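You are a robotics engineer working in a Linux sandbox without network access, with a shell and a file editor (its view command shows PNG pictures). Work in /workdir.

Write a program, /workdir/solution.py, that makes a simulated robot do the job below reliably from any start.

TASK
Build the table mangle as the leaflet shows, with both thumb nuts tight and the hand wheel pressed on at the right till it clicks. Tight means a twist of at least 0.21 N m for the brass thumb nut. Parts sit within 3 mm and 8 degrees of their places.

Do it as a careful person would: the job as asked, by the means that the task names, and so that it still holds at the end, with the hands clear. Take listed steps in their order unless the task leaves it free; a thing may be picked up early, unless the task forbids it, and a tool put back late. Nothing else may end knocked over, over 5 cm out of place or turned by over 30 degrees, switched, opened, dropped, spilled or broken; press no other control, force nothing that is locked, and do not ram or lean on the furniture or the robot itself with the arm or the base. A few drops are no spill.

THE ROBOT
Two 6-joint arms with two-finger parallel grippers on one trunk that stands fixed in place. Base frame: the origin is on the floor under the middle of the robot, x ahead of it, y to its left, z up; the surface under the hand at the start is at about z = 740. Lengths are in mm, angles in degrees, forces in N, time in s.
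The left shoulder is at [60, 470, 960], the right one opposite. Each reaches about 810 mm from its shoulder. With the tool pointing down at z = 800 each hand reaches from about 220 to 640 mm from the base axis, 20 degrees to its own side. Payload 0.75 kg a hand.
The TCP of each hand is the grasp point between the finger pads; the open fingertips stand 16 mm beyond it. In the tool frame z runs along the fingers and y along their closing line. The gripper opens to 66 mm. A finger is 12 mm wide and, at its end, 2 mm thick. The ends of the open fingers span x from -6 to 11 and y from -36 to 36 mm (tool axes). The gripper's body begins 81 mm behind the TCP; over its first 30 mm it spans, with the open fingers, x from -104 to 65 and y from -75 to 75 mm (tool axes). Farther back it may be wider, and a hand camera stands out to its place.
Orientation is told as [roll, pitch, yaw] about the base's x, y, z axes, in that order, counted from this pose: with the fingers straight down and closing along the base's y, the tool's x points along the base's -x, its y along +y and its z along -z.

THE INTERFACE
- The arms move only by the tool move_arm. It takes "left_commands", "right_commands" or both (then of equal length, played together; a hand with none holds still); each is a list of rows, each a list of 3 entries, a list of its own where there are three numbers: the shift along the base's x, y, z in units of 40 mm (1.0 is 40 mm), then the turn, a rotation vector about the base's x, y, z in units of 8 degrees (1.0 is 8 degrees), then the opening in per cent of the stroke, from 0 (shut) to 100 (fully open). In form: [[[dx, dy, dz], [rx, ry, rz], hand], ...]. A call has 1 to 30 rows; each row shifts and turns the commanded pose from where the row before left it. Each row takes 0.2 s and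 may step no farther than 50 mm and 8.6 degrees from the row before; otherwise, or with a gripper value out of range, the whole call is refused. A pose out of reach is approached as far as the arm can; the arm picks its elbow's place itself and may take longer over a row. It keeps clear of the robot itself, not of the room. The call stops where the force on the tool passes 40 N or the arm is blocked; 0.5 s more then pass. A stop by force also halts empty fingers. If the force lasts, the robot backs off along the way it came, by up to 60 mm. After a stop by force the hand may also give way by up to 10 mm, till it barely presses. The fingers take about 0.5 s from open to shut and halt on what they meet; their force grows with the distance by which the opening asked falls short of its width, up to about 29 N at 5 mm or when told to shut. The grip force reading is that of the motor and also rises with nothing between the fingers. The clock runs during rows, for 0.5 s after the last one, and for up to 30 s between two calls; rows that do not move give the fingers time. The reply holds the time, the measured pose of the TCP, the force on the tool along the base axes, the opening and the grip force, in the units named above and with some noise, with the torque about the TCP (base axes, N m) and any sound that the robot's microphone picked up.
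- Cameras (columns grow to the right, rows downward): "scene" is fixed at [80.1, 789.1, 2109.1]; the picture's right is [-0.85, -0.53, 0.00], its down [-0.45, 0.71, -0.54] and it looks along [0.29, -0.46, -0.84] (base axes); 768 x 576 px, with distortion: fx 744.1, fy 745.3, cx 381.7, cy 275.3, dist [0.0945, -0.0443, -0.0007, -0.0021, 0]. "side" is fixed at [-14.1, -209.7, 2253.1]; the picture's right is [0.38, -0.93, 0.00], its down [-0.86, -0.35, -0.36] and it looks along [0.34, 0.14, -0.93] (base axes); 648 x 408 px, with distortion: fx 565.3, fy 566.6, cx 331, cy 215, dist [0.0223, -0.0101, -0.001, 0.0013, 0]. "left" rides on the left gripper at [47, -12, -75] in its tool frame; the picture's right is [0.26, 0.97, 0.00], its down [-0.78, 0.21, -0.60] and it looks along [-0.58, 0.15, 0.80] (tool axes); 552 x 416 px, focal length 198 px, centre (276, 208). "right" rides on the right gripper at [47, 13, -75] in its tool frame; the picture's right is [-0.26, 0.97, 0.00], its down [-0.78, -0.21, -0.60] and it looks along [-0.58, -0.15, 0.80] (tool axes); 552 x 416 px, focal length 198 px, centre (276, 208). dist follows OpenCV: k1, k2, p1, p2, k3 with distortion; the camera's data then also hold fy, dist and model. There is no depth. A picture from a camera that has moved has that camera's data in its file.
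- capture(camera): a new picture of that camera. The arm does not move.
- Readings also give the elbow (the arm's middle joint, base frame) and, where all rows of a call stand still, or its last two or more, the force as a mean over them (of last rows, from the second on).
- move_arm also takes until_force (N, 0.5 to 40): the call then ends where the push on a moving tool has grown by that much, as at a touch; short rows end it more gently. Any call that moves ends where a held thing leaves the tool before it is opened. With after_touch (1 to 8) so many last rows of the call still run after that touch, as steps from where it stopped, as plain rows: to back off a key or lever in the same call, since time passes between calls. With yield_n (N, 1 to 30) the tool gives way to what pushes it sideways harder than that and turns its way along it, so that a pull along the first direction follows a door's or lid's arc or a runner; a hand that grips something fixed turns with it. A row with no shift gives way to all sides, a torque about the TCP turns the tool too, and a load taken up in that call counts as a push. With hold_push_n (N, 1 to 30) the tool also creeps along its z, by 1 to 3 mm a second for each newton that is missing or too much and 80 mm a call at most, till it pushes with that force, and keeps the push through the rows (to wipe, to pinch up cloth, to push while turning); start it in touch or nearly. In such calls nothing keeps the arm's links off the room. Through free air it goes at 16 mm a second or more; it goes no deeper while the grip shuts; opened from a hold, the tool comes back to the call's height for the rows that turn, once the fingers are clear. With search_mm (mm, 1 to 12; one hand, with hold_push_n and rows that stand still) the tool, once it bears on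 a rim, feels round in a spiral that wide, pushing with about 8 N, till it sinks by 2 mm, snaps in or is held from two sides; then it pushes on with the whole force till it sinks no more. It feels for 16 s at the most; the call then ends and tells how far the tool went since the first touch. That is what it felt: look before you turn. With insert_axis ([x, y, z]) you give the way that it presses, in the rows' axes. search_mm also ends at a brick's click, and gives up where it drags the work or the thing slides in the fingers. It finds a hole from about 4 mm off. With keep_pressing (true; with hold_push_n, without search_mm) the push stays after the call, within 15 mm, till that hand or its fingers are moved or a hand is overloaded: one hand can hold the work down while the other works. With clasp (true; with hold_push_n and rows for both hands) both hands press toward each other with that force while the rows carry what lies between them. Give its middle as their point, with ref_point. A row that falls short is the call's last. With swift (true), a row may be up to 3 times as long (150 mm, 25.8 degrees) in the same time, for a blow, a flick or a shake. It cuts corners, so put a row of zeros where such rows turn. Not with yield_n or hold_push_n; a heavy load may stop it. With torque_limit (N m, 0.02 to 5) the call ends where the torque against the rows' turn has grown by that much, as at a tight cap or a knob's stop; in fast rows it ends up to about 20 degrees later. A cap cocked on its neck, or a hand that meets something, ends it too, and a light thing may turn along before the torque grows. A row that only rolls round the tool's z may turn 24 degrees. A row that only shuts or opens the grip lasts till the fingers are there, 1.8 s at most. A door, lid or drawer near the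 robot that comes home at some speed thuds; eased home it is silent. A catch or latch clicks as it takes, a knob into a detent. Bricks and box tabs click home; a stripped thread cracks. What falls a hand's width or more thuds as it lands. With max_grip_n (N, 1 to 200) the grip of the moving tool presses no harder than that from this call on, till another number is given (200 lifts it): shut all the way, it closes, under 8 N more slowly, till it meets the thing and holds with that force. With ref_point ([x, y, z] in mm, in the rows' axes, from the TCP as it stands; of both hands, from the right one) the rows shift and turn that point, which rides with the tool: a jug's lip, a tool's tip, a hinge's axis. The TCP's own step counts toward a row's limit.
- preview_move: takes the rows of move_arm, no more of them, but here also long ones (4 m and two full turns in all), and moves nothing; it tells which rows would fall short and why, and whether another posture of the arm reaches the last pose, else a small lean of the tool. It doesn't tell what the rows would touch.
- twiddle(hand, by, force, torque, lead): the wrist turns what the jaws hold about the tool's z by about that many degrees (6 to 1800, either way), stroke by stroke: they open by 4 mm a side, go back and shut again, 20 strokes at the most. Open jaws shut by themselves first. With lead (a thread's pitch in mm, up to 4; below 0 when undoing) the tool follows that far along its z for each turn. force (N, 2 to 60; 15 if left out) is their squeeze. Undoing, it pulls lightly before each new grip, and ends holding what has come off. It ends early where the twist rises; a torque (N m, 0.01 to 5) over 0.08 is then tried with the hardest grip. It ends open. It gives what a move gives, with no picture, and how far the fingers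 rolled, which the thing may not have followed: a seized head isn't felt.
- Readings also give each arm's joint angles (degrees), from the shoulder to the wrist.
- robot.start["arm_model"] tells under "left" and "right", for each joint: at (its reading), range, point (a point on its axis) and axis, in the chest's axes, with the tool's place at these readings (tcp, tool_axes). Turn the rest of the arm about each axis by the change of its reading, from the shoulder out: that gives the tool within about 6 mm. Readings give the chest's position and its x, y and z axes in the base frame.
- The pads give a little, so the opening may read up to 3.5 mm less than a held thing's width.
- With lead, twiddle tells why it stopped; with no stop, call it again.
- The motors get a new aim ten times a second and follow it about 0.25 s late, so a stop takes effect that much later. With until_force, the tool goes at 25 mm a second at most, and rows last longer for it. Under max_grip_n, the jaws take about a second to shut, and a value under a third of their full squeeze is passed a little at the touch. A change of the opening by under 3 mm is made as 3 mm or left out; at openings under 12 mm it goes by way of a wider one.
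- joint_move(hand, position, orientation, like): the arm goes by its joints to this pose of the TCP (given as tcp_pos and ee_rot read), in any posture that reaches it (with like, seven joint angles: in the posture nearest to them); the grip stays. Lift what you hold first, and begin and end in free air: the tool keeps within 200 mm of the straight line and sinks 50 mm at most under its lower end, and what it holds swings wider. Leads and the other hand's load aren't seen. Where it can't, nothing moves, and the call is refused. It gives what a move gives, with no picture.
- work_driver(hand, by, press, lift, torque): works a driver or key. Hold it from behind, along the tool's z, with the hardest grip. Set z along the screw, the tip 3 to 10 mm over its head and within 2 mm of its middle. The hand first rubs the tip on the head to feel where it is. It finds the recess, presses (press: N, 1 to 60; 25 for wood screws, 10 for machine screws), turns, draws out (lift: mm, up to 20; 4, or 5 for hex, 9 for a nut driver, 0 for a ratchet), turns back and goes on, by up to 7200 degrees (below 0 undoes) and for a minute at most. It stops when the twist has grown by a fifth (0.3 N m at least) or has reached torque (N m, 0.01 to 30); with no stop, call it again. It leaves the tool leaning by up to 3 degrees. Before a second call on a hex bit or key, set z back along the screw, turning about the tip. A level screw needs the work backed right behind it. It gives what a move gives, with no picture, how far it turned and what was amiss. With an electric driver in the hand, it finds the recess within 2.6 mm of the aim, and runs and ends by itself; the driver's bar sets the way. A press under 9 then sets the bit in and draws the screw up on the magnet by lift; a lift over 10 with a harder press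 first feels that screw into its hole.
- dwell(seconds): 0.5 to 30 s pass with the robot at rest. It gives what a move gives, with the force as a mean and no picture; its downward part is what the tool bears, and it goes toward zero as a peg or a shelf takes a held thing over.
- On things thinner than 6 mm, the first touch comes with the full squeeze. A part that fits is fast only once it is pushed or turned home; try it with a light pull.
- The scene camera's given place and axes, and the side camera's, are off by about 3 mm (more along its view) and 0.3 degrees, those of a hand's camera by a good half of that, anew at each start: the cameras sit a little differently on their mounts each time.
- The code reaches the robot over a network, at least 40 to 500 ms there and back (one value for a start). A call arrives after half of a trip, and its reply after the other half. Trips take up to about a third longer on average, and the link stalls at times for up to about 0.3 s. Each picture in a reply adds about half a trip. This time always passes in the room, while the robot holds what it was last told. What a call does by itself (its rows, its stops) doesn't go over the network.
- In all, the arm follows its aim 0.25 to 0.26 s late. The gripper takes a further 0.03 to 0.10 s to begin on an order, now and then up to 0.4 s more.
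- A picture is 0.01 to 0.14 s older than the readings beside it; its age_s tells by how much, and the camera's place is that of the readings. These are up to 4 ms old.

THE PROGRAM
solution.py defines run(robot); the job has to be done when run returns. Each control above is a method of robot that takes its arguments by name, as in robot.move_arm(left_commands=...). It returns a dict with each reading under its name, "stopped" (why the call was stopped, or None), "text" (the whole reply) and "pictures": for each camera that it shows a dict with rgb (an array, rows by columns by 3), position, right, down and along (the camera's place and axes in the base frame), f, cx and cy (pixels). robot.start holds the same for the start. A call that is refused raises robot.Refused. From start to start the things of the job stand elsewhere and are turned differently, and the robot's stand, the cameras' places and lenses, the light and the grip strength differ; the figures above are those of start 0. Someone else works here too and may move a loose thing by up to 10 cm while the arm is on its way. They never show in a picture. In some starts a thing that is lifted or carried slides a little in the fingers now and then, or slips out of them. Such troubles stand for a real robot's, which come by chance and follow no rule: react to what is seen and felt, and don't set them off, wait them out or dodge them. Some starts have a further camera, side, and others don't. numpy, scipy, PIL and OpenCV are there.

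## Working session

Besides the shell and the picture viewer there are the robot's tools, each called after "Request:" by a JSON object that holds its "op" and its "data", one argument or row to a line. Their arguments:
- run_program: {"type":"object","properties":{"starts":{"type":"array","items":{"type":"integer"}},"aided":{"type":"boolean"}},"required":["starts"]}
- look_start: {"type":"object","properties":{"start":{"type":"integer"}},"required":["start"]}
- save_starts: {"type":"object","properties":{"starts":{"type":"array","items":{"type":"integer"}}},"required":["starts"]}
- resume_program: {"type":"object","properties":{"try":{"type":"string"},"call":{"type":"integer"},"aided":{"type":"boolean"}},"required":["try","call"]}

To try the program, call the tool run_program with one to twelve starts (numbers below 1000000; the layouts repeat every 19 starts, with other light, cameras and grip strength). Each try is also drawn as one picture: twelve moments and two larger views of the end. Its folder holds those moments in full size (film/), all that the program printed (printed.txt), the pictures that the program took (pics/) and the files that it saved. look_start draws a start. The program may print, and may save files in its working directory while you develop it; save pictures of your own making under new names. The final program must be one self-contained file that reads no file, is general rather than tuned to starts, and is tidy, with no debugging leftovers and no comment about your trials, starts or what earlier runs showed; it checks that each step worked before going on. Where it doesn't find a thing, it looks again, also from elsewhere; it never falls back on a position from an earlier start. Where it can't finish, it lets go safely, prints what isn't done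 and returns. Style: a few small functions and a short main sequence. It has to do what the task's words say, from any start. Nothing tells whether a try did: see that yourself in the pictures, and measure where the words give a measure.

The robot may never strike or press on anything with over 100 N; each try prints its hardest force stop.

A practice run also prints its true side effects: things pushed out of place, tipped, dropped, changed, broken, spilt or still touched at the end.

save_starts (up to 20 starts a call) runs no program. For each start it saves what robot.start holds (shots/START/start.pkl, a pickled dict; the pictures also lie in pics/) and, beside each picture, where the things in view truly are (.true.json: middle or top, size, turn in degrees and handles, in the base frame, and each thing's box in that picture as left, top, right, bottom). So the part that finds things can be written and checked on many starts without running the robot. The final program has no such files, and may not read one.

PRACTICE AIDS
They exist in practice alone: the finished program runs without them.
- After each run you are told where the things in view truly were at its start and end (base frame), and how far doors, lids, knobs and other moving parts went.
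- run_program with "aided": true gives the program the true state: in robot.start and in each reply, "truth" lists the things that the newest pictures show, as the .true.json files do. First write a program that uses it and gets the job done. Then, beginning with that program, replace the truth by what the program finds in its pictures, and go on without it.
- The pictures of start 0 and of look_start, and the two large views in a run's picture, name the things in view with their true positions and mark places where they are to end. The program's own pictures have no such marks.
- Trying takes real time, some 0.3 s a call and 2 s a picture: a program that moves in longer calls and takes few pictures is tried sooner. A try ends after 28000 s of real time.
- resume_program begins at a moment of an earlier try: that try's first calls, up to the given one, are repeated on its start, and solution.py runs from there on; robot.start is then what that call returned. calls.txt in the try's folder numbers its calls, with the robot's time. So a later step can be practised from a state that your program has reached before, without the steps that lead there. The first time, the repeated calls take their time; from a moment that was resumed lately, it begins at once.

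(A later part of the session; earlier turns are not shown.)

```bash
cd /workdir; cat src/h_cell.py; cat src/d_models.py
```

```text
# ---------------------------------------------------------------- the work cell

PARKED = np.array([0, -10, 75, 0, 100, 0.0])
ERROR_DOUBT = np.array([1.3, 0.7, 0.7, 3.5, 1.8, 4, 1.2, 1.2, 2.2, 0.15, 0.15, 0.15, 2.2, 2.2, 1.5])
SIGHT_DOUBT, GUESS_DOUBT = np.repeat([0.5, 0.15], 3), np.repeat([18, 4], 3)


class Cell:
    """Both arms and what is known of the things around them."""

    def __init__(self, robot):
        self.robot, self.random = robot, np.random.default_rng(0)
        self.arms = {hand: Arm(robot, hand) for hand in SIDE}
        self.frame, self.table, self.rest = Body(FRAME), Body(TABLE), Body(REST)
        self.parts, self.sightings, self.unseen, self.rest_home = make_parts(), [], [], None

    def note(self, *_):
        pass

    def other(self, arm):
        return self.arms['left' if arm.hand == 'right' else 'right']

    def holder(self, part):
        return next((arm for arm in self.arms.values() if arm.load is part), None)

    def things(self, *without):
        """The bodies on the table whose place is known."""
        for arm in self.arms.values():
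            if arm.load:
                arm.load.pose = arm.load_pose()
        return [body for body in (self.frame, self.rest, *self.parts) if body.pose is not None and body not in without]

    def screens(self, arm, *without):
        """The bodies that may hide something from the arm's camera."""
        return self.things(*without) + self.other(arm).bodies()

    def room(self, arm, q, width=None, far=25, with_other=True):
        """Least distance of the arm and its load from all else, for each row of joint angles."""
        pieces = arm.pieces(q, arm.width if width is None else width)
        fixed = self.things(arm.load) + [self.table, PLATFORM] + self.unseen
        others = self.other(arm).bodies() if with_other else []
        least = [gaps(shape, poses, fixed, spacing, far) for shape, poses, spacing in pieces]
        least += [gaps(shape, poses, others, 25, far + 15) - 15 for shape, poses, _ in pieces]
        if arm.load:
            carried = arm.tool(q) @ arm.load.in_tool
            least.append(gaps(arm.load.shape, carried, fixed + others, 5, far))
            least.append(gaps(arm.load.shape, inv(pieces[1][1]) @ carried, [Body(FORE_LINK, np.eye(4))], 12, far))
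        return np.min(least, axis=0)

    def is_free(self, arm, a, b, margin):
        """Whether the arm keeps its distance on the straight way between two rows of joint angles."""
        q = fill_in([a, *stages(a, b)], 14)
        if b[1] < a[1] - 1 and arm.strain(q).max() > max(MOST_STRAIN, arm.strain(a) + 0.03):
            return False
        need = min(margin, self.room(arm, q[[0, -1]], far=margin + 3).min() - 2)
        return all((self.room(arm, q[k::4], far=margin + 1) > need).all() for k in range(min(4, len(q))))

    def way_out(self, arm, q, margin):
        """Joint angles at which the arm has more room, the tool having gone straight there from q."""
        tool, start = arm.tool(q), self.room(arm, q[None], far=margin)[0]
        if start >= margin:
            return q
        usual = np.array([[0, 0, 1], -tool[:3, 2]])
        directions = unit(np.vstack([usual, usual.mean(0) + 0.5 * self.random.normal(size=(30, 3))]))
        tools = np.tile(tool, (len(directions), 17, 1, 1))
        tools[..., :3, 3] += directions[:, None] * np.arange(0, 170, 10)[:, None]
        ways = arm.joints(tools, q[4])
        room = self.room(arm, np.nan_to_num(ways).reshape(-1, 6), far=margin).reshape(len(ways), -1)
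        fine = (room > start - 1) & (leeway(ways) > min(leeway(q) - 1, 2))
        merit = room - np.cumsum(np.where(fine, 0.1 + 1 / np.maximum(room, 1), np.inf), axis=1)
        return ways[np.unravel_index(merit.argmax(), merit.shape)]

    def corners(self, arm, start, goal, margin):
        """The corners of a free way between two rows of joint angles; ways grow from both ends till they can be joined."""
        outs, ins = [[start]], [[goal]]
        if self.is_free(arm, start, goal, margin):
            return [goal]
        for k in range(200):
            for ways in (outs, ins):
                way = ways[0 if k < 25 else self.random.integers(len(ways))]
                q = self.wander(way[-1], k)
                if self.room(arm, q[None], far=margin)[0] >= margin and self.is_free(arm, way[-1], q, margin):
                    ways.append([*way, q])
                    if self.is_free(arm, outs[-1][-1], ins[-1][-1], margin):
                        return outs[-1][1:] + ins[-1][::-1]
        raise NoWay(f'no free way for the {arm.hand} arm')

    def travel(self, arm, goal, margin=20):
        """Takes the arm to the joint angles: straight out of a tight place, and straight into one."""
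        if np.isnan(goal).any():
            raise NoWay(f'the {arm.hand} arm cannot reach that far')
        arm.drift = np.eye(4)
        start, end = (self.way_out(arm, q, margin + 2) for q in (arm.q, goal))
        corners = self.corners(arm, start, end, margin)
        if abs(start - arm.q).max() > 0.1:
            arm.glide(arm.tool(start), 14)
        for a, b in itertools.pairwise([start, *corners]):
            for q in stages(a, b):
                arm.swing(q)
        if abs(end - goal).max() > 0.1:
            arm.glide(arm.tool(goal), 14)

    def wander(self, q, k):
        """Joint angles near q: above and behind it at first, and ever more random as k grows."""
        lift = 6 + 3 * min(k, 8) if k < 25 else self.random.uniform(-8, 16)
        q = q + [0, -lift, 0.3 * lift, 0, 0, 0] + self.random.normal(size=6) * min(max(k - 2, 0), 15)
        q[4] = np.clip(q[4], -95, 115) if abs(q[4]) > 12 else np.copysign(12, q[4])
        return np.clip(q, [-100, -55, 20, -165, -95, -165], [100, 68, 150, 165, 115, 165])

    def park(self, arm):
        if abs(arm.q - PARKED).max() > 8:
            self.travel(arm, PARKED)

    def viewpoints(self, arm, target, distances, count=1500, steepest=85, flattest=25):
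        """Joint angles at which the camera looks at the target point from about those distances."""
        u = self.random.uniform
        aim = turn(Z, u(0, 360, count)) @ turn(Y, 90 + u(flattest, steepest, count))
        aim[:, :3, 3] = target - aim[:, :3, 2] * u(*distances, (count, 1))
        cameras = aim @ turn(Z, u(0, 360, count)) @ turn(X, u(-25, -5, count))
        q = arm.joints(cameras @ inv(arm.camera_in_tool()), 1)
        return q[leeway(q) > 4]

    def go_look(self, arm, points, distances, cost=None, margin=25, without=(), **limits):
        """Moves the camera to where it sees most of the points, and takes a picture."""
        q = self.viewpoints(arm, points.mean(0), distances, **limits)
        costs = cost(q) if cost else norm((q - arm.q) * [1.5, 1.5, 1, 0.7, 0.7, 0.5], axis=1) / 400
        order = np.argsort(costs)[:120]
        order = order[self.room(arm, q[order], far=margin + 1) > margin][:25]
        if not len(order):
            raise NoWay(f'no place for the {arm.hand} camera to look from')
        screens = self.screens(arm, *without)
        best = min(order, key=lambda i: costs[i] - Camera(arm, arm.tool(q[i])).shows(points, screens).mean())
        self.travel(arm, q[best], min(margin, 15 + margin / 2))
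        return self.look(arm)

    def look(self, arm):
        """Takes a picture, once the arm has come to rest."""
        for _ in range(5):
            view = View(arm, self.robot.capture(camera=arm.hand)['pictures'][arm.hand])
            if norm((view.as_read - arm.mount)[:3, 3]) < 0.7:
                break
            arm.read(self.robot.dwell(seconds=1))
        arm.mount = stepped(arm.mount, 0.1 * step_between(arm.mount, view.as_read))
        arm.table_tone = view.balance(self.table.pose, arm.table_tone)
        return view

    def register(self, view, rough=False):
        """Corrects the view's pose by the frame's edges in it."""
        given = self.frame, [view], self.screens(self.arms[view.hand], self.frame)
        if rough:
            fit = Fit(*given, GUESS_DOUBT, view.pose, (8, 6, 4, 3, 3, 2, 2))
        else:
            fit = cautious_fit(*given, 1.5 * SIGHT_DOUBT, 2 * SIGHT_DOUBT, view.pose)
        view.pose = self.frame.pose @ inv(fit.pose) @ view.pose
        return fit

    def calibrate(self):
        """Finds the arms' errors and the frame's pose that best explain all sightings of the frame."""
        def misses(x):
            frame = shift(*x[:3]) @ turn(Z, x[3])
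            errors = dict(zip(self.arms, x[4:].reshape(2, -1)))
            out = [root @ step_between(np.eye(4), seen @ inv(frame) @ view.pose_with(errors[view.hand]))
                   for view, seen, root in self.sightings]
            return np.concatenate([*out, [x[2] - 740], x[4:] / np.tile(ERROR_DOUBT, 2)])

        pose = self.frame.pose
        x = np.r_[pose[:3, 3], step_between(np.eye(4), pose)[5], np.ravel([a.errors for a in self.arms.values()])]
        for loss in ('linear', 'soft_l1'):
            x = least_squares(misses, x, loss=loss, f_scale=2, max_nfev=5, x_scale='jac').x
        self.frame.pose = shift(*x[:3]) @ turn(Z, x[3])
        self.table.pose = self.frame.pose
        for arm, errors in zip(self.arms.values(), x[4:].reshape(2, -1)):
            arm.errors = errors

    def sight_frame(self, view):
        """Adds a picture of the frame to the calibration, if two fits from different guesses agree."""
        guess, fits = view.pose, []
        for k in range(10):
            view.pose = fits[-1][2] if k % 2 else guess
            view.pose = cover(self.frame, view, GUESS_DOUBT * (1 + k / 8), self.random)
            fit = self.register(view, rough=True)
            fits = sorted([*fits, (fit.score, k, view.pose, fit)])
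            if k and fits[-2][0] > 0.52 and norm(step_between(fits[-1][2], fits[-2][2]) / SIGHT_DOUBT) < 2:
                _, _, view.pose, fit = fits[-1]
                root = np.linalg.cholesky(inv(inv(fit.weight) + np.diag(SIGHT_DOUBT ** 2))).T
                self.sightings.append((view, inv(view.pose) @ self.frame.pose, root))
                self.calibrate()
                break
        self.note('sight', view.hand, round(fits[-1][0], 2), len(fits), len(self.sightings))

    def spot_frame(self, views):
        """First guess of the frame's pose: where its shape covers the most green."""
        places = np.array(list(itertools.product(range(450, 760, 10), range(-150, 300, 10), [740])))
        points = FRAME.skin(25)
        ring = carry(shift(-10), box(-90, 90, -155, 155, 0, 0))
        ring = np.vstack([np.linspace(ring[a], ring[b], 12) for a, b in ((0, 2), (2, 6), (6, 4), (4, 0))])
        green = sum(sign * sample(view.share('green'), view.pixels(places[:, None] + cloud)).mean(1)
                    for view in views for sign, cloud in ((1, points), (-1, ring)))
        self.frame.pose = self.table.pose = shift(*places[green.argmax()])
        return green.max() / len(views)

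    def survey_frame(self, arm):
        """Looks at the frame in postures that differ as much as they can; from afar till the arm's errors are known."""
        points, been = carry(self.frame.pose, FRAME.skin(25)), [arm.q]

        def sameness(q):
            spread = norm((q[:, None] - np.array(been)) * [2, 1.5, 1, 0.8, 1, 0.5], axis=2)
            return -np.minimum(spread.min(1), 110) / 150 + spread[:, -1] / 800

        for _ in range(16):
            known = sum(view.hand == arm.hand for view, _, _ in self.sightings)
            if known > 8:
                return
            margin = max(35, 80 - 13 * known)
            self.sight_frame(self.go_look(arm, points, (130 + 1.5 * margin, 270 + margin), sameness, margin, [self.frame]))
            been.append(arm.q)
        raise Trouble(f'the {arm.hand} camera does not show the frame clearly')

    def overview(self, arm, y):
        """A picture of the table around y, from high above its near edge."""
        points = np.array(list(itertools.product(range(380, 760, 60), range(y - 150, y + 151, 50), [760])))

        def slant(q):
            eye = (arm.tool(q) @ arm.camera_in_tool())[:, :3, 3]
            return norm(eye[:, :2] - [420, y], axis=1) / 600 + norm(q - arm.q, axis=1) / 1200
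        return self.go_look(arm, points, (370, 450), slant, flattest=50)

    def find_frame(self):
        """Finds the frame and learns from it how far the arms' readings are off."""
        self.table.pose = shift(590, 0, 740)
        self.unseen = [Body(Shape(any=[box(330, 900, -600, 700, 700, 950), box(720, 999, -600, 700, 700, 1050)]), np.eye(4))]
        left, right = self.arms.values()
        self.park(right)
        views = []
        for y in (100, 0, 200, 300):
            views.append(self.overview(left, y))
            self.spot_frame(views)
            self.sight_frame(views[-1])
            if self.sightings:
                break
        else:
            raise Trouble('the frame was not found')
        self.unseen = [Body(shape, self.frame.pose) for shape in (Shape(any=[box(-260, 300, -600, 600, 0, 50)]), LEAFLET_ZONE)]
        self.survey_frame(left)
        self.park(left)
        self.survey_frame(right)
# ---------------------------------------------------------------- the robot and the things

# A finger's y counts outward from its pad.
FINGER = Shape(hand=[np.vstack([box(-2.5, 8, 0, 2.5, 16, 16), box(-6, 11.5, 1, 8, 0, 0),
                                box(-22, 19, 4.5, 23, -40, -40)]),
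                     box(-25, 22, 5, 27, -74, -40), axle(13, 5, 26) + [18, 0, -52]])
PALM = {hand: Shape(hand=[box(-26, 26, -76, 76, -105, -73), box(-39, 39, -45, 45, -140, -73),
                          box(38, 66, 12 * s - 12, 12 * s + 12, -96, -72),
                          box(-113, -39, -28, 28, -140, -95), box(-38, 38, -38, 38, -235, -140)])
        for hand, s in SIDE.items()}
UPPER_LINK = Shape(hand=[box(-45, 45, -50, 50, 40, 340), box(0, 100, -50, 50, 260, 340)])
FORE_LINK = Shape(hand=[box(-38, 38, -42, 42, -40, 320)])
PLATFORM = Body(Shape(hand=[box(-300, 185, -700, 700, 0, 840)]), np.eye(4))
TABLE = Shape(table=[box(-272, 450, -700, 700, -100, 0)])


def finger_poses(tool, width):
    out = np.eye(4) + np.multiply.outer(width / 2, shift(y=1) - np.eye(4))
    return [tool @ out, tool @ np.diag([1., -1, 1, 1]) @ out]


def both_ways(points):
    return [piece for half in mirrored(points, X) for piece in mirrored(half, Y)]


def tray(x, y, profile):
    """Bottom and walls that a profile (radius, height) sweeps round the four corners (x, y)."""
    centres = np.repeat([[x, y, 0], [-x, y, 0], [-x, -y, 0], [x, -y, 0]], 4, axis=0)
    angles = np.arange(16) * 30 - np.arange(16) // 4 * 30
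    sections = carry(turn(Z, angles), np.insert(profile, 1, 0, axis=1)) + centres[:, None]
    return [np.vstack(sections[:, :2]), *np.hstack([sections[:, 1:], np.roll(sections[:, 1:], 1, axis=0)])]


# The frame's origin lies on the table, midway between the slots; y runs along the rollers.
# Each part has the frame's axes as it sits in the mangle, but for the wheel, whose axis is z.
FRAME = Shape(1.5, green=[box(-69.7, 49.3, -124.6, 124.6, 1.3, 10.4), *mirrored(box(-26.4, 26.4, 87.2, 102.9, 10.4, 49.5), Y),
                          *mirrored(box(-63.7, -26.4, 87.2, 102.9, 10.4, 66.6), Y),
                          *both_ways(box(12.6, 26.4, 87.2, 102.9, 49.5, 166.3))],
              steel=[*mirrored(rod(3.85, 66.6, 80.4, -52, 95), Y), *mirrored(rod(3.85, 80.4, 83.8, -52, 95, 2.6), Y),
                     rod(2.7, 166.3, 191, -19.5, 95), rod(2.7, 166.3, 191, 19.5, -95)])
LEAFLET_ZONE = Shape(white=[np.vstack([box(95, 450, -620, 50, 0, 0), box(260, 450, -620, 50, 280, 280)])])
OFF_TABLE = Shape(air=[box(-500, -264, -900, 900, -9, 99), *mirrored(box(-500, 500, 648, 900, -9, 99), Y)])
REST = Shape(wood=[box(-74, 74, -70, 70, 0, 8), *both_ways(box(17, 27, 52, 68, 8, 15)),
                   *both_ways(box(57.5, 67.5, 52, 68, 8, 15))])
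PAN = Shape(tin=tray(23.4, 78.7, [(0.8, 0), (4.3, 2), (5.5, 5), (5.5, 23.7), (4.3, 23.7)]))
BEARING = Shape(1, wood=[box(-11.9, 11.9, -8.75, 8.75, 0, 14.8), *mirrored(box(-17.8, 17.8, 8.75, 12.45, 0, 14.8), Y),
                         *mirrored(box(5.7, 11.9, -8.75, 8.75, 14.8, 26.7), X),
                         *both_ways(box(5.7, 17.8, 8.75, 12.45, 14.8, 26.7))])
GREY_ROLLER = Shape(grey=[axle(20, -75, 75)], steel=[axle(4.9, -137, 111), axle(3.5, -141, -137, 4.9),
                                                      *mirrored(axle(12.3, 75, 81, 4.9), Y)])
CREAM_ROLLER = Shape(brass=[*mirrored(axle(11.8, 75, 103), Y), *mirrored(axle(16.9, 75, 82), Y),
                            *mirrored(axle(16.9, 82, 85.8, 11.8), Y)], cream=[axle(20, -75.2, 75.2)])
ROLLERS = GREY_ROLLER, CREAM_ROLLER
BLOCK = Shape(1, black=[box(-11.9, 11.9, -8.8, 8.8, 0, 19.4), *mirrored(box(-17.9, 17.9, 8.8, 12.5, 5.7, 19.4), Y)],
              steel=[rod(3.85, 19.4, 25.5), rod(3.85, 25.5, 28.9, tip=2.6)])
BUFFER = Shape(0.5, red=[rod(10.9, 0, 24.4)], hole=[rod(4.5, 0, 24.4)])
BAR = Shape(1, green=[box(-28.1, 28.1, -111.9, 111.9, 0, 8.1), box(-8, 8, -47, 47, 8.1, 25.5)],
            hole=[rod(3.6, 0, 8.1, -19.5, 95), rod(3.6, 0, 8.1, 19.5, -95)])
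NUT = Shape(0.6, brass=[rod(7.85, 0, 6.2), rod(13.4, 6.2, 17.1)], hole=[rod(3, 0, 17.1)])
BOARD = Shape(1, wood=[box(-21, 21, -110.2, 110.2, 0, 11.8)], hole=mirrored(rod(4.6, 0, 11.8, 0, 95), Y))
RIM = np.vstack([carry(turn(Z, a), box(37, 46.3, 0, 0, 0, 9.5)) for a in (0, 22.5)])
WHEEL = Shape(red=[rod(11.7, 0, 33.5), *carry(turn(Z, np.arange(16) * 22.5), RIM),
                   *carry(turn(Z, np.arange(4) * 90), box(11, 37.5, -2.7, 2.7, 1.9, 6.8))],
              wood=[rod(5.3, 9.5, 32, 40.7)])
```

```bash
cd /workdir; cat src/e_vision.py; cat src/g_parts.py
```

```text
# ---------------------------------------------------------------- seeing

# Colours beside the table's: centre and spread of log(R/G), log(B/G) and log(G). Tin mirrors the room, in several tones.
COLOURS = {'green': ((-0.52, -0.16, -1.0), (0.22, 0.2, 1.0)),
           'red': ((1.1, -0.13, -1.7), (0.5, 0.35, 1.5)),
           'wood': ((0.37, -0.46, -1.1), (0.19, 0.24, 1.3)),
           'brass': ((0.36, -1.22, -0.8), (0.38, 0.4, 1.3)),
           'black': ((-0.02, 0.1, -1.8), (0.15, 0.18, 0.75)),
           'grey': ((-0.05, 0.13, -0.9), (0.1, 0.09, 0.55)),
           'tin': ((-0.06, 0.17, -0.05), (0.1, 0.055, 0.7),
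                   (0.04, 0.09, -0.9), (0.13, 0.09, 0.4),
                   (0.24, -0.07, -1.1), (0.07, 0.1, 0.45))}
Tracing = collections.namedtuple('Tracing', 'points normals inner')


def sample(image, pixels):
    """Interpolated values at an array of pixel rows."""
    return cv2.remap(image, pixels.astype(np.float32), None, cv2.INTER_LINEAR, borderMode=cv2.BORDER_REPLICATE)


class Camera:
    """A hand camera at a pose of the tool, with the fingers before it."""

    def __init__(self, arm, tool):
        self.focal, self.centre, self.in_tool, self.width = arm.focal, arm.centre, arm.camera_in_tool(), arm.width
        self.pose = tool @ self.in_tool

    def tool(self):
        return self.pose @ inv(self.in_tool)

    def eye(self):
        return self.pose[:3, 3]

    def pixels(self, points):
        local = carry(inv(self.pose), points)
        return self.focal * local[..., :2] / np.maximum(local[..., 2:], 1e-3) + self.centre

    def rays(self, pixels):
        """Rays of unit depth through the pixels."""
        return np.c_[(pixels - self.centre) / self.focal, np.ones(len(pixels))] @ self.pose[:3, :3].T

    def shows(self, points, others=()):
        """Which points lie in the picture, hidden neither by the hand nor by other bodies."""
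        pixels = self.pixels(points)
        seen = (pixels > 4).all(1) & (pixels < 2 * self.centre - [5, 28]).all(1)
        for body in [Body(FINGER, T) for T in finger_poses(self.tool(), self.width)] + list(others):
            i = np.flatnonzero(seen)
            rays, to = points[i] - self.eye(), body.middle() - self.eye()
            i = i[norm(np.cross(unit(rays), to), axis=1) < body.shape.radius]
            if len(i):
                seen[i] = body.cast(self.eye(), points[i] - self.eye())[0] > 0.995
        return seen


def camera_pose(picture):
    T = shift(*picture['position'])
    T[:3, :3] = Rotation.from_matrix(np.transpose([picture[k] for k in ('right', 'down', 'along')])).as_matrix()
    return T


class View(Camera):
    """A picture of a hand camera."""

    def __init__(self, arm, picture):
        super().__init__(arm, arm.tool())
        self.hand, self.q, self.rgb = arm.hand, arm.q, np.float32(picture['rgb'])
        self.as_read = inv(forward(self.hand, self.q)) @ camera_pose(picture)
        self.pose = arm.drift @ self.pose_with(arm.errors)
        self.tones, self.shares = None, {}

    def pose_with(self, errors):
        """The camera's pose, given the arm's errors: those of the joints, the camera's mount and the base."""
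        return shift(*errors[12:]) @ forward(self.hand, self.q + errors[:6]) @ self.as_read @ pose_of(errors[6:12])

    def balance(self, table, usual):
        """Takes the table's colour in this picture as the measure for all colours."""
        spots = carry(table, np.array(list(itertools.product(range(-220, 160, 8), range(-450, 450, 8), [0]))))
        logs = np.log(cv2.GaussianBlur(self.rgb, (0, 0), 0.6) + 6)
        tones = np.dstack([logs[..., 0] - logs[..., 1], logs[..., 2] - logs[..., 1], logs[..., 1]])
        found = sample(tones, np.vstack([self.pixels(spots[self.shows(spots)]), self.centre])[None])[0]
        found = found[found[:, 2] > np.percentile(found[:, 2], 90) - 0.4]
        level = np.median(found, axis=0) if len(found) > 100 else np.zeros(3)
        if usual is not None:
            level = np.r_[usual[:2], level[2] if abs(level - usual)[:2].max() < 0.05 and len(found) > 100 else usual[2]]
        self.tones = np.float32(tones - level)
        return level

    def share(self, colour):
        """How much each pixel looks like the colour, from 0 to 1."""
        if colour not in self.shares:
            tones = np.float32(COLOURS[colour]).reshape(-1, 2, 3)
            off = np.min([(((self.tones - centre) / spread) ** 2).sum(2) for centre, spread in tones], axis=0)
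            self.shares[colour] = 1 / (1 + off ** 3 / 8)
        return self.shares[colour]


def outline(view, body, others, reach):
    """Edge samples that the view should show: model points, pixels, outward normals, inner colours."""
    shape, eye = body.shape, view.eye()
    if isinstance(shape, Tracing):
        points, normals, inner = (column[view.shows(carry(body.pose, shape.points), others)] for column in shape)
        return points, view.pixels(carry(body.pose, points)), normals, inner
    sight = carry(inv(body.pose), eye[None]) - shape.points
    a, b = (sight * shape.face_a).sum(1) > 0, (sight * shape.face_b).sum(1) > 0
    i = np.flatnonzero((a != b) | (a & b & shape.sharp))
    points = carry(body.pose, shape.points[i])
    depth = (points - eye) @ view.pose[:3, 2]
    keep = (depth > 20) & (body.cast(eye, points - eye)[0] > 1 - 0.4 / norm(points - eye, axis=1))
    i, points, depth = i[keep], points[keep], depth[keep, None]
    pixels = view.pixels(points)
    normals = unit(view.pixels(points + shape.along[i] @ body.pose[:3, :3].T * 0.1) - pixels)[:, ::-1] * [1, -1]
    (t1, c1, n1), (t2, c2, n2) = (body.cast(eye, view.rays(pixels + s * normals)) for s in (1.2, -1.2))
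    jump = abs(np.minimum(t1, 999) - np.minimum(t2, 999)) > 0.07 * depth[:, 0]
    keep = (c1 != c2) | jump | ((c1 != '') & ((n1 * n2).sum(1) < 0.85)) | (shape.edge_colour[i] == 'hole')
    normals[t1 < t2] *= -1
    inner = np.where(c1 == c2, '', np.where(t1 < t2, c1, c2))
    for s in (-min(reach, 3) - 1, 0, 2):
        keep[keep] = view.shows((eye + depth * view.rays(pixels + s * normals))[keep], others)
    i = i[keep]
    out, rim = unit(shape.face_a[i] + shape.face_b[i]), unit(np.cross(shape.along[i], sight[i]))
    out = np.where((a != b)[i, None], rim * np.sign((rim * out).sum(1, keepdims=True)), out)
    points = shape.cores[i] + shape.rounding[i] * out
    return points, view.pixels(carry(body.pose, points)), normals[keep], inner[keep]


def find_edges(view, pixels, normals, inner, reach):
    """Distance along each normal to the edge in the picture, and whether there is one.

    Far-reaching searches go by the colour inside, near ones by any change."""
    steps = np.arange(-reach - 1, reach + 1.01, 0.5)
    lines = pixels[:, None] + steps[:, None] * normals[:, None]
    profile = sample(view.rgb, lines)
    strength = norm(profile[:, 2:] - profile[:, :-2], axis=2) / np.sqrt(4 * profile.mean((1, 2)) + 1)[:, None]
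    if reach > 3:
        strength[inner == ''] = 0
        for colour in set(inner) & set(COLOURS):
            share = sample(view.share(colour), lines[inner == colour])
            strength[inner == colour] = 4 * (share[:, :-2] - share[:, 2:])
    steps = steps[1:-1]
    best = np.clip((strength * np.exp(-0.5 * (steps / reach) ** 2)).argmax(1), 1, len(steps) - 2)
    a, b, c = (strength[np.arange(len(best)), best + k] for k in (-1, 0, 1))
    offset = steps[best] + 0.25 * np.clip((a - c) / np.minimum(a - 2 * b + c, -1e-6), -2, 2)
    return offset, (b >= a) & (b >= c) & (b > 0.4)


def trace(view, body, others):
    """The body's edges just as the view shows them; they can stand for its shape while it moves little before the camera."""
    points, pixels, normals, inner = outline(view, body, others, 2)
    offset, found = find_edges(view, pixels, normals, inner, 2)
    depth = carry(inv(view.pose) @ body.pose, points)[:, 2:]
    points = carry(inv(body.pose), view.eye() + depth * view.rays(pixels + offset[:, None] * normals))
    return Tracing(points[found], normals[found], inner[found])


class Fit:
    """Moves a body so that its edges meet those in the views.

    doubt tells how far it may be off in shift and turn, along the axes of the pose pivot."""

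    def __init__(self, body, views, others, doubt, pivot, reaches=(3, 2, 2), step=np.zeros(6)):
        self.pivot, self.step = pivot, step
        self.body = Body(body.shape, pivot @ pose_of(step) @ inv(pivot) @ body.pose)
        self.prior = self.weight = np.diag(1 / np.maximum(doubt, 1e-3) ** 2)
        self.expected, self.score = 0, 0
        for reach in reaches:
            matches = [m for m in (self.match(view, others, reach) for view in views) if m]
            for _ in range(3):
                self.improve(matches, reach)
                self.body.pose = self.pivot @ pose_of(self.step) @ inv(self.pivot) @ body.pose
            self.expected = sum(m[4] for m in matches)
            self.met = sum((abs(self.misses(*m[:4])) < reach / 2).sum() for m in matches)
            self.score = self.met / (self.expected + 10)
        self.pose = self.body.pose

    def match(self, view, others, reach):
        points, pixels, normals, inner = outline(view, self.body, others, reach)
        if len(points) > 5:
            offset, found = find_edges(view, pixels, normals, inner, reach)
            return view, points[found], normals[found], (pixels + offset[:, None] * normals)[found], len(points)

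    def misses(self, view, points, normals, targets):
        return ((targets - view.pixels(carry(self.body.pose, points))) * normals).sum(1)

    def improve(self, matches, reach):
        """One robust Gauss-Newton step."""
        self.weight, pull = self.prior.copy(), -self.prior @ self.step
        for view, points, normals, targets, count in matches:
            miss, world = self.misses(view, points, normals, targets), carry(self.body.pose, points)
            local = carry(inv(view.pose), world)
            slope = np.c_[normals, -(normals * local[:, :2]).sum(1) / local[:, 2]] * view.focal / local[:, 2:]
            slope = slope @ view.pose[:3, :3].T @ self.pivot[:3, :3]
            J = np.c_[slope, np.radians(np.cross(carry(inv(self.pivot), world) - self.step[:3], slope))]
            w = 1 / (1 + (miss / (0.3 * reach)) ** 2) / (0.3 * reach) ** 2 / max(1, count / 40)
            self.weight += J.T @ (J * w[:, None])
            pull += J.T @ (miss * w)
        self.step = self.step + np.linalg.solve(self.weight, pull)


def best_fit(body, views, others, doubt, pivot, reaches=(3, 3, 2, 2)):
    """Like Fit, but begun from the most promising of many trial steps."""
    random, starts = np.random.default_rng(0), [np.zeros(6)]
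    outlines = [(view, *outline(view, body, others, 3)) for view in views]
    outlines = [(view, *(a[::len(a) // 120 + 1] for a in arrays)) for view, *arrays in outlines if len(arrays[0]) > 5]

    def merit(steps):
        poses, total = pivot @ pose_of(steps) @ inv(pivot) @ body.pose, -0.004 * ((steps / doubt) ** 2).sum(1)
        for view, points, _, normals, inner in outlines:
            within, beyond = (view.pixels(carry(poses, points)) + s * normals for s in (-1.8, 1.8))
            fit = np.tanh(norm(np.sqrt(sample(view.rgb, within)) - np.sqrt(sample(view.rgb, beyond)), axis=2) / 2)
            for colour in set(inner) & set(COLOURS):
                a, b = (sample(view.share(colour), pixels[:, inner == colour]) for pixels in (within, beyond))
                fit[:, inner == colour] += 0.7 * (a - b) + 0.3 * a
            total += fit.mean(1) / len(outlines)
        return total

    steps = random.normal(size=(1500, 6)) * doubt
    steps = steps[np.argsort(-merit(steps))[:25]]
    for scale in (0.25, 0.1):
        trials = steps[:, None] + random.normal(size=(len(steps), 40, 6)) * doubt * scale
        merits = merit(trials.reshape(-1, 6)).reshape(len(steps), -1)
        steps = trials[np.arange(len(steps)), merits.argmax(1)][np.argsort(-merits.max(1))]
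    for step in steps:
        if len(starts) < 4 and all(norm((step - start) / doubt) > 0.8 for start in starts[1:]):
            starts.append(step)
    fits = [Fit(body, views, others, doubt, pivot, reaches, step) for step in starts]
    return max(fits, key=lambda fit: fit.score + 0.5 * merit(fit.step[None])[0])


def cautious_fit(body, views, others, usual, wide, pivot, reaches=(3, 2, 2)):
    """A fit within the usual doubt, unless one within the wide doubt is clearly better."""
    near, far = Fit(body, views, others, usual, pivot, reaches), best_fit(body, views, others, wide, pivot, reaches)
    return far if far.score > 1.15 * near.score and far.met > 1.15 * near.met + 6 else near


def cover(body, view, doubt, random):
    """The camera's pose, up to far off the view's, at which the body's outline encloses its colour best."""
    colour, steps = body.shape.colours[0], np.zeros((1, 6))
    points, _, normals, inner = outline(view, body, [], 3)
    chosen = random.permutation(np.flatnonzero(inner == colour))[:200]
    if len(chosen) < 20:
        return view.pose
    points, normals = carry(inv(view.pose) @ body.pose, points[chosen]), normals[chosen]
    for scale, blur, keep in ((1, 5, 100), (0.3, 3.5, 40), (0.15, 2.5, 15), (0.07, 1.5, 1)):
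        steps = steps[random.integers(len(steps), size=3000)] + random.normal(size=(3000, 6)) * doubt * scale
        share, pixels = cv2.GaussianBlur(view.share(colour), (0, 0), blur), view.pixels(carry(view.pose @ pose_of(steps), points))
        merit = (sample(share, pixels - blur * normals) - sample(share, pixels + blur * normals)).mean(1)
        steps = steps[np.argsort(0.002 * ((steps / doubt) ** 2).sum(1) - merit)[:keep]]
    return view.pose @ inv(pose_of(steps[0]))


def evidence(body, view, others):
    """How many more of the body's edges and colours the view shows than chance would."""
    _, pixels, normals, inner = outline(view, body, others, 2)
    if not len(pixels):
        return 0
    offset, found = find_edges(view, pixels, normals, inner, 2)
    shares = [sample(view.share(colour), (pixels - 1.2 * normals)[None, inner == colour])
              for colour in set(inner) & set(COLOURS)]
    return (found & (abs(offset) < 1.3)).sum() - 0.35 * len(pixels) + sum((share - 0.5).sum() for share in shares)


def plan_view(shape, rest):
    """Points on top of the resting shape that have its main colour, and points around it."""
    body, corners = Body(shape, rest), carry(rest, shape.corners)
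    low, high = corners.min(0), corners.max(0)
    spacing, margin = np.prod((high - low)[:2]) ** 0.5 / 8, 0.3 * high[2] + 2
    axes = [np.arange(a - margin - spacing, b + margin + 2 * spacing, spacing) for a, b in zip(low[:2], high[:2])]
    grid = np.array(list(itertools.product(*[a - a.mean() + m for a, m in zip(axes, (low + high) / 2)], [0])))
    eye = np.array([0, 0, 1e5])
    depth, colour, _ = body.cast(eye, grid - eye)
    distance = norm(grid[:, None] - grid[colour != ''], axis=2).min(1)
    inside = colour == shape.colours[0]
    ring = grid[(distance > margin + spacing / 2) & (distance <= margin + 1.5 * spacing)]
    return eye + depth[inside, None] * (grid[inside] - eye), ring + [0, 0, high[2] / 2]


def spot(view, shape, rest, places, others):
    """Poses on the table at which the resting shape would cover its colour best, with that measure."""
    share, (inside, ring) = view.share(shape.colours[0]), plan_view(shape, rest)
    anchor = inside[norm(inside - inside.mean(0), axis=1).argmin()]
    places = places + [0, 0, anchor[2]]
    places = places[sample(share, view.pixels(places)) > 0.4]
    places = places[view.shows(places, others)]
    for body in others:
        places = places[body.shape.gap(carry(inv(body.pose), places), 10) > 6]
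    if not len(places):
        return []
    turns = turn(Z, np.arange(0, 360, min(15, 500 / shape.radius))) @ shift(*-anchor)
    scores = np.array([sample(share, view.pixels(places[:, None] + carry(T, inside))).mean(1)
                       - sample(share, view.pixels(places[:, None] + carry(T, ring))).mean(1) for T in turns])
    found = []
    while len(found) < 3 and scores.max() > 0.25:
        k, i = np.unravel_index(scores.argmax(), scores.shape)
        found.append((scores[k, i], shift(*places[i]) @ turns[k] @ rest))
        scores[:, norm(places - places[i], axis=1) < shape.radius] = 0
    return found
# ---------------------------------------------------------------- how parts are held and where they go

PAD = 3  # the middle of the pads, along the tool's x


class Part(Body):
    """A loose part.

    Its turns are the rotations that leave it the same, its look-alikes those that nearly do. Its play is how far
    it may be off as it enters its seat, its clearness how well its edges show, its squeeze the grip it bears."""

    def __init__(self, name, shape, turns, *grips, weight=0, play=1.2, clearness=1, squeeze=200, look_alikes=(0,)):
        super().__init__(shape)
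        self.name, self.turns, self.look_alikes = name, np.array(turns), turn(Z, look_alikes)
        self.weight, self.play, self.clearness, self.squeeze = weight, play, clearness, squeeze
        self.lifting_reach = 730 - 27 * weight
        self.rests = [shift(z=28), shift(z=20)] if shape in ROLLERS else resting_poses(shape)
        self.in_tool, self.tracing, self.held_width = None, None, 0
        self.seated, self.last_seen, self.turns_done = False, None, 0
        poses, widths, costs = map(np.array, zip(*itertools.chain(*grips)))
        free = hand_gap('left', poses, np.minimum(widths + 10, STROKE), [Body(shape, np.eye(4))], 5) > 2
        self.grips, self.widths, self.costs = poses[free], widths[free], costs[free]

    def lose(self):
        self.last_seen, self.pose = self.middle(), None

    def all_grips(self):
        """Pose, width and cost of each grip, and the room that the hand needs with it."""
        return self.grips, self.widths, self.costs, np.full(len(self.grips), 1.5)


def resting_poses(shape):
    """The different poses in which the shape can lie on a table, the upright one first."""
    centre = np.average([hull.points.mean(0) for hull in shape.hulls], 0, [hull.volume for hull in shape.hulls])
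    planes = ConvexHull(np.vstack([hull.points for hull in shape.hulls])).equations
    downs, heights, rests = planes[:, :3], -planes @ np.r_[centre, 1], {}
    stable = ((downs @ downs.T) * heights[:, None] < heights + 0.01).all(1) & (heights < 30)
    for i in sorted(np.flatnonzero(stable), key=lambda i: downs[i] @ [-0.01, 0, 1]):
        if all(abs(heights[i] - height) > 0.02 for height in rests):
            tipped = Rotation.align_vectors([0, 0, -1], downs[i])[0].as_rotvec(degrees=True)
            rests[heights[i]] = pose_of(np.r_[0, 0, heights[i], tipped]) @ shift(*-centre)
    return list(rests.values())


def pinches(axis, width, spots, depths=((5, 0), (10, 0.5)), spins=(0,)):
    """Tool pose, width and cost of each way to pinch along the axis, at each spot (x, y, z, cost)."""
    facing = (turn(Z, -90), np.eye(4), turn(X, 90))[axis]
    return [(turn(Z, spin) @ shift(x, y, z) @ facing @ turn(Y, lean) @ turn(Z, roll) @ shift(-PAD, 0, -depth),
             width, cost + extra)
            for (x, y, z, cost), (depth, extra), spin in itertools.product(spots, depths, spins)
            for lean in np.arange(0, 360, 6) for roll in (0, 180)]


def along_y(x, z, places, cost=0):
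    """Spots along a long part; they cost more away from its middle."""
    return [(x, y, z, cost + (y / 35) ** 2) for y in places]


def hand_gap(hand, tools, widths, bodies, far):
    """Least distance of the hand from the bodies, at each tool pose and opening."""
    return np.min([gaps(shape, poses, bodies, spacing, far) for shape, poses, spacing in hand_pieces(hand, tools, widths)], axis=0)


def make_parts():
    half, upright, lying = turn(Z, [0, 180]), turn(Z, np.arange(0, 360, 10)), turn(Y, np.arange(0, 360, 8))
    middle, pan, board = (-30, -15, 0, 15, 30), (-55, -35, -15, 0, 15, 35, 55), (-45, -25, 0, 25, 45)
    crosswise = pinches(X, 35.7, along_y(0, 12.5, (-10.5, 10.5), 3), ((5, 0),))
    pairs = [part for _ in range(2) for part in (
        Part('bearing', BEARING, half, pinches(Y, 25, [(0, 0, 10, 0), (-9, 0, 13, 0.4), (-12, 0, 19, 0.9)]), crosswise, play=2.5),
        Part('pressure block', BLOCK, half, pinches(Y, 25, [(0, 0, 12.5, 0), (-9, 0, 12.5, 0.5)]), crosswise, play=2.5),
        Part('buffer', BUFFER, [*upright, *(upright @ shift(z=24.4) @ turn(Y, 180))],
             pinches(Y, 21.6, [(0, 0, 14, 0), (0, 0, 19, 0.6)], spins=(0, 5)),
             pinches(Z, 24.4, [(0, 0, 12.2, 4)], ((11, 0),)), play=1.5, squeeze=10),
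        Part('thumb nut', NUT, upright, pinches(Y, 27, [(0, 0, 12, 0)]), pinches(Y, 27, [(0, 0, 7.5, 4)], ((13, 0),)),
             pinches(Z, 17.1, [(0, 0, 8.5, 4)], ((9, 0),))))]
    return [Part('grey roller', GREY_ROLLER, lying, pinches(X, 40, along_y(0, 0, middle)), weight=3.5, play=3, look_alikes=(0, 180)),
            Part('cream roller', CREAM_ROLLER, [*lying, *(half[1] @ lying)], pinches(X, 40, along_y(0, 0, middle)), weight=4, play=3),
            Part('top bar', BAR, half, pinches(X, 16, along_y(0, 18, middle)), pinches(Z, 7.7, along_y(-18, 3.8, middle, 0.5)),
                 weight=1.5),
            Part('hand wheel', WHEEL, half[:1], pinches(Y, 23.4, [(0, 0, 13, 0), (0, 0, 14.5, 0.5)], ((14, 0),), range(0, 360, 90)),
                 weight=0.7, look_alikes=range(0, 360, 10)),
            Part('drip pan', PAN, half, pinches(X, 1.2, along_y(-28.3, 16, pan)), pinches(X, 57.8, along_y(0, 15, pan, 0.5)),
                 play=2, clearness=0.75),
            Part('feed board', BOARD, half, pinches(X, 41.6, along_y(0, 8, board), ((11, 0),)),
                 pinches(Z, 11.5, along_y(-8, 5.8, board)), weight=0.7, play=1.5),
            *pairs]


def way_down(seat, gate, above, short=0):
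    """Poses of a part that is lowered to its seat: clear of it, about to enter, and where it is let go."""
    return [shift(z=height) @ seat for height in (above, gate, short)]


def pan_ways():
    """From the front, led by its round corners; with its far side raised, the hand needs less reach."""
    tipped = [(a / 12, shift(-29, 0, 12) @ turn(Y, -a) @ shift(29)) for a in (0, 8, 16, 24)]
    return [(cost, [shift(-100, 0, 28) @ T, shift(z=12) @ T, T]) for cost, T in tipped]


def slide_ways(side, floor, shorts):
    """Down between the posts; where the arm cannot follow all the way, the part slides the rest."""
    return [(short / 12 + (short > 80), way_down(shift(0, 95 * side, floor), 168.8 - floor, 186 - floor, short)) for short in shorts]


def buffer_ways(block):
    return [(short / 4, way_down(block @ shift(z=19.5), 27.3, 45, short)) for short in (0, 4, 8, 12)]


def roller_ways(height, gate):
    return [(abs(roll) / 30, [shift(z=218) @ turn(Y, roll), shift(z=gate) @ turn(Y, roll * (gate > 150)), shift(z=height)])
            for roll in (0, -20, 20)]


def bar_ways():
    return [(abs(a) / 6, way_down(shift(z=166.3 + 0.5 * abs(a)) @ turn(Y, a), 27, 42)) for a in (0, -5, 5, -10, 10)]


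def nut_ways(side):
    return [(0, way_down(shift(-19.5 * side, 95 * side, 181.3), 12.5, 32))]


def board_ways():
    tipped = [(a / 6 + short / 8, shift(-52, 0, 67.6 + 0.2 * a) @ turn(Y, a), short) for a in (0, 4, 8) for short in (0, 4, 8)]
    return [(cost, [shift(-20, 0, 38) @ T, shift(z=19) @ T, shift(z=short) @ T]) for cost, T, short in tipped]


def wheel_ways(seat):
    return [(0, [seat @ shift(z=out) @ turn(Z, spin) for out in (42, 21, 0)]) for spin in range(0, 360, 10)]
```

```bash
cd /workdir; tail -n +15 w/cur.py; cat src/f_arm.py
```

```text
RESUME='/workdir/runs/054_start83/snap_0.pkl'; LAST=0
def sight_from_aside(cell,arm):
    part,other=arm.load,cell.other(arm); cell.things(); P=carry(part.pose,part.shape.skin(8)); out=[]
    end=P[(P[:,1]-part.middle()[1])*SIDE[other.hand]>0.6*part.shape.radius]
    for pts,d in [(P,(160,240))]*3+[(end,(110,190))]*5:
        def cost(q): return abs(unit((other.tool(q)@other.camera_in_tool())[:,:3,3]-pts.mean(0))[:,1])
        try: v=cell.go_look(other,pts,d,cost,without=[part])
        except Trouble as t: print(t); continue
        cell.register(v); cell.things(); t=[t for t in ROBOT.truth if 'pan' in t['name']][0]
        out.append((v.__dict__,part.pose,t,arm.q,arm.drift))
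        for doubt in (OFFERED,np.array([1.5,6,1.5,.7,.7,.7])):
            f=best_fit(part,[v],cell.screens(other,part),doubt,shift(*part.middle()))
            say('try',v.eye()-pts.mean(0),round(f.score,2),f.met,'was',part.middle()-t['centre'],'now',f.body.middle()-t['centre'])
        cell.note('x',part,v,f)
    pickle.dump(out,open('aside.pkl','wb')); del SHEET[:-8]; flush_sheet('x'); raise KeyError
# ---------------------------------------------------------------- moving one arm

STROKE = 66.0
ROW_GRAIN = np.repeat([0.1, 0.01], 3)  # to which the robot rounds a row's shift and turn
ARM_WEIGHTS = np.array([9.5, 6.9, 3.7])  # N, lumped at the elbow, the wrist and the TCP
SOFTNESS = np.array([0, 0.171, 0.14, 0.53, 0.4, 0])  # degrees that each joint sags under 1 N m
GIVE = np.array([0.8, 0.27, 0.3, 1.2, 0.37, 0])  # the same for what the hand pushes against
FRICTION, FRICTION_GROWTH = np.array([0.07, 0.29, 0.45, 0.19, 0.2, 0.14]), np.array([0, 0.082, 0, 0, 0, 0])
MOST_STRAIN = 11.2  # N m; near this torque the shoulder rises slowly, beyond it not at all
MOST_WAIST_TORQUE = 7.7
ROUGH, FINE = np.array([4, 4, 6, 2, 2, 2]), np.array([1.5, 1.5, 2, 1.5, 1.5, 1.5])


class Stopped(Trouble):
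    """The robot ended a move early."""


class Arm:
    """One arm. Poses are true ones; joint angles are as the arm reads them.

    A joint sags under its load, and only moves once its aim is far enough ahead to overcome
    its friction; so all aims lead by that much."""

    def __init__(self, robot, hand):
        self.robot, self.hand = robot, hand
        self.errors, self.drift, self.opening, self.load, self.heard = np.zeros(15), np.eye(4), 100, None, ''
        self.read(robot.start)
        self.forget_aim()
        picture = robot.start['pictures'][hand]
        self.focal, self.centre = picture['f'], np.array([picture['cx'], picture['cy']])
        self.mount = inv(forward(hand, self.q)) @ camera_pose(picture)
        self.table_tone = None

    def read(self, reply):
        q = np.delete(reply[self.hand + '_joint angles'], 2)
        J, miss = jacobian(self.hand, q)[:3], reply[self.hand + '_tcp_pos'] - forward(self.hand, q)[:3, 3]
        self.q = q + J.T @ np.linalg.solve(J @ J.T + 12 * np.eye(3), miss)
        self.width, self.reply = reply[self.hand + '_grip_width'], reply
        self.heard += str(reply.get('heard', ''))
        self.force, self.torque = (np.array(reply[self.hand + name]) for name in ('_ft_force', '_wrist_torque'))

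    def base(self):
        return self.drift @ shift(*self.errors[12:])

    def tool(self, q=None):
        return self.base() @ forward(self.hand, (self.q if q is None else q) + self.errors[:6])

    def load_pose(self):
        return self.tool() @ self.load.in_tool

    def joints(self, tool, bend=None):
        bend = self.q[4] if bend is None else bend
        return inverse(self.hand, inv(self.base()) @ tool, bend) - self.errors[:6]

    def camera_in_tool(self):
        return self.mount @ pose_of(self.errors[6:12])

    def pieces(self, q, width):
        """Shapes of the arm, with their poses at joint angles q and the spacing to test them at."""
        upper, fore, _, tool = (self.base() @ link for link in links(self.hand, q + self.errors[:6]))
        return [(UPPER_LINK, upper, 25), (FORE_LINK, fore, 12), *hand_pieces(self.hand, tool, width)]

    def bodies(self):
        return [Body(shape, pose) for shape, pose, _ in self.pieces(self.q, self.width)]

    def torques(self, q, load=None):
        """What each joint has to bear against gravity."""
        load = load or self.load
        nudged = links(self.hand, np.asarray(q)[..., None, :] + 0.01 * np.eye(7, 6))[1:]
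        energy = np.stack([link[..., 2, 3] for link in nudged], -1) @ (ARM_WEIGHTS + [0, 0, load.weight if load else 0])
        return np.degrees(energy[..., :6] - energy[..., 6:]) / 10

    def strain(self, q, load=None):
        return -self.torques(q, load)[..., 1]

    def aims(self, q, heading):
        """Joint aims that leave the arm at q, each joint having last moved the way of its heading."""
        torques = self.torques(q)
        return q + SOFTNESS * torques + heading * (FRICTION + FRICTION_GROWTH * abs(torques))

    def forget_aim(self):
        self.aim, self.aim_known, self.heading = forward(self.hand, self.q), False, np.zeros(6)

    def take_in(self, reply):
        self.read(reply)
        if reply['stopped'] or 'out of reach' in reply['text']:
            self.forget_aim()
        if reply['stopped']:
            raise Stopped(f'the {self.hand} arm was {reply["stopped"]}')

    def send(self, aims, lengths, fingers=None, **options):
        """Sets the fingers, if asked, and plays rows that lead through the poses; each takes at least its length in rows."""
        rows = []
        if fingers is not None:
            self.opening = float(np.clip(100 * fingers / STROKE, 0, 100))
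            rows.append([[0, 0, 0], [0, 0, 0], self.opening])
        for aim, length in zip(aims, lengths):
            step = step_between(self.aim, aim)
            for left in range(int(max(norm(step[:3]) / 48, norm(step[3:]) / 8.3, length)) + 1, 0, -1):
                step = np.round(step_between(self.aim, aim) / left / ROW_GRAIN) * ROW_GRAIN
                rows.append([(step[:3] / 40).tolist(), (step[3:] / 8).tolist(), self.opening])
                self.aim = stepped(self.aim, step)
        for i in range(0, len(rows), 30):
            try:
                self.take_in(self.robot.move_arm(**{self.hand + '_commands': rows[i:i + 30]}, **options))
            except self.robot.Refused as refusal:
                self.forget_aim()
                raise Trouble(f'the {self.hand} arm refused a move: {refusal}')

    def set_fingers(self, width, **options):
        self.send([self.aim], [0], width, **options)

    def drive(self, path, pace=0, push=np.zeros(3), **options):
        """Goes through the joint angles of the path; each takes one row, or pace rows if that is more.

        The joints lead by as much more as they give way when the hand exerts the force push."""
        path = np.array(path)
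        if np.isnan(path).any() or abs(np.diff([self.q, *path], axis=0)).max() > 45:
            raise Trouble(f'the {self.hand} arm cannot go that way')
        if not self.aim_known:
            self.joint_move(self.q)
        steps, headings = np.diff([self.q, *path], axis=0), []
        for step in steps:
            self.heading = np.where(abs(step) > 0.04 / len(path), np.sign(step), self.heading * 0.5 ** (1 / len(path)))
            headings.append(self.heading)
        rising_rate = np.maximum(2.2 * (MOST_STRAIN + 0.3 - self.strain(path)), 0.3)
        lead = GIVE * np.degrees(push @ jacobian(self.hand, path[-1])[:3]) / 1000
        self.send(forward(self.hand, self.aims(path, np.array(headings)) + lead),
                  np.maximum(-steps[:, 1] / rising_rate, pace - 1), **options)

    def joint_move(self, q):
        """Returns whether the robot took the move."""
        heading = np.clip(q - self.q, -1, 1)
        aim = self.aims(q, heading)
        tool = forward(self.hand, aim)
        angles = Rotation.from_matrix((tool @ turn(Y, 180))[:3, :3]).as_euler('xyz', degrees=True)
        try:
            reply = self.robot.joint_move(hand=self.hand, position=tool[:3, 3].tolist(),
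                                          orientation=angles.tolist(), like=np.insert(aim, 2, 0).tolist())
        except self.robot.Refused:
            return False
        self.aim, self.aim_known, self.heading = tool, True, heading
        self.take_in(reply)
        return True

    def swing(self, q):
        """Goes straight through joint space to joint angles nearby; by rows where the shoulder needs time."""
        heavy = q[1] < self.q[1] - 2 and self.strain([self.q, q]).max() > 9.8
        if heavy or not self.joint_move(q):
            self.drive(fill_in([self.q, q], 30)[1:])
        if abs(q - self.q).max() > 20:
            raise Trouble(f'the {self.hand} arm did not get where it was sent')

    def glide(self, goal, spacing=8, **options):
        """Goes straight to the tool pose, by about spacing mm a row."""
        start, step = self.tool(), step_between(self.tool(), goal)
        count = int(max(norm(step[:3]), 2 * norm(step[3:])) / spacing) + 1
        self.drive(self.joints(np.array([stepped(start, step * (k + 1) / count) for k in range(count)])), **options)

    def settle(self, goal, within=FINE, tries=6, point=np.eye(4)):
        """Corrects until the pose point, which rides with the tool, is where the goal puts it.

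        Returns the step that is left."""
        for k in range(tries + 1):
            here = self.tool() @ point
            miss = step_between(here, goal @ point)
            if norm(miss / within) < 1 or k == tries:
                return miss
            J = step_between(here, self.tool(self.q + 0.01 * np.eye(6)) @ point).T / 0.01 / within[:, None]
            damping = np.diag([1, 3, 1, 1, 1, 1]) * 0.06 / within[3] ** 2
            self.drive([self.q + np.linalg.solve(J.T @ J + damping, J.T @ (miss / within))])


def hand_pieces(hand, tool, width):
    return [(PALM[hand], tool, 9), *[(FINGER, pose, 4) for pose in finger_poses(tool, width)]]
```

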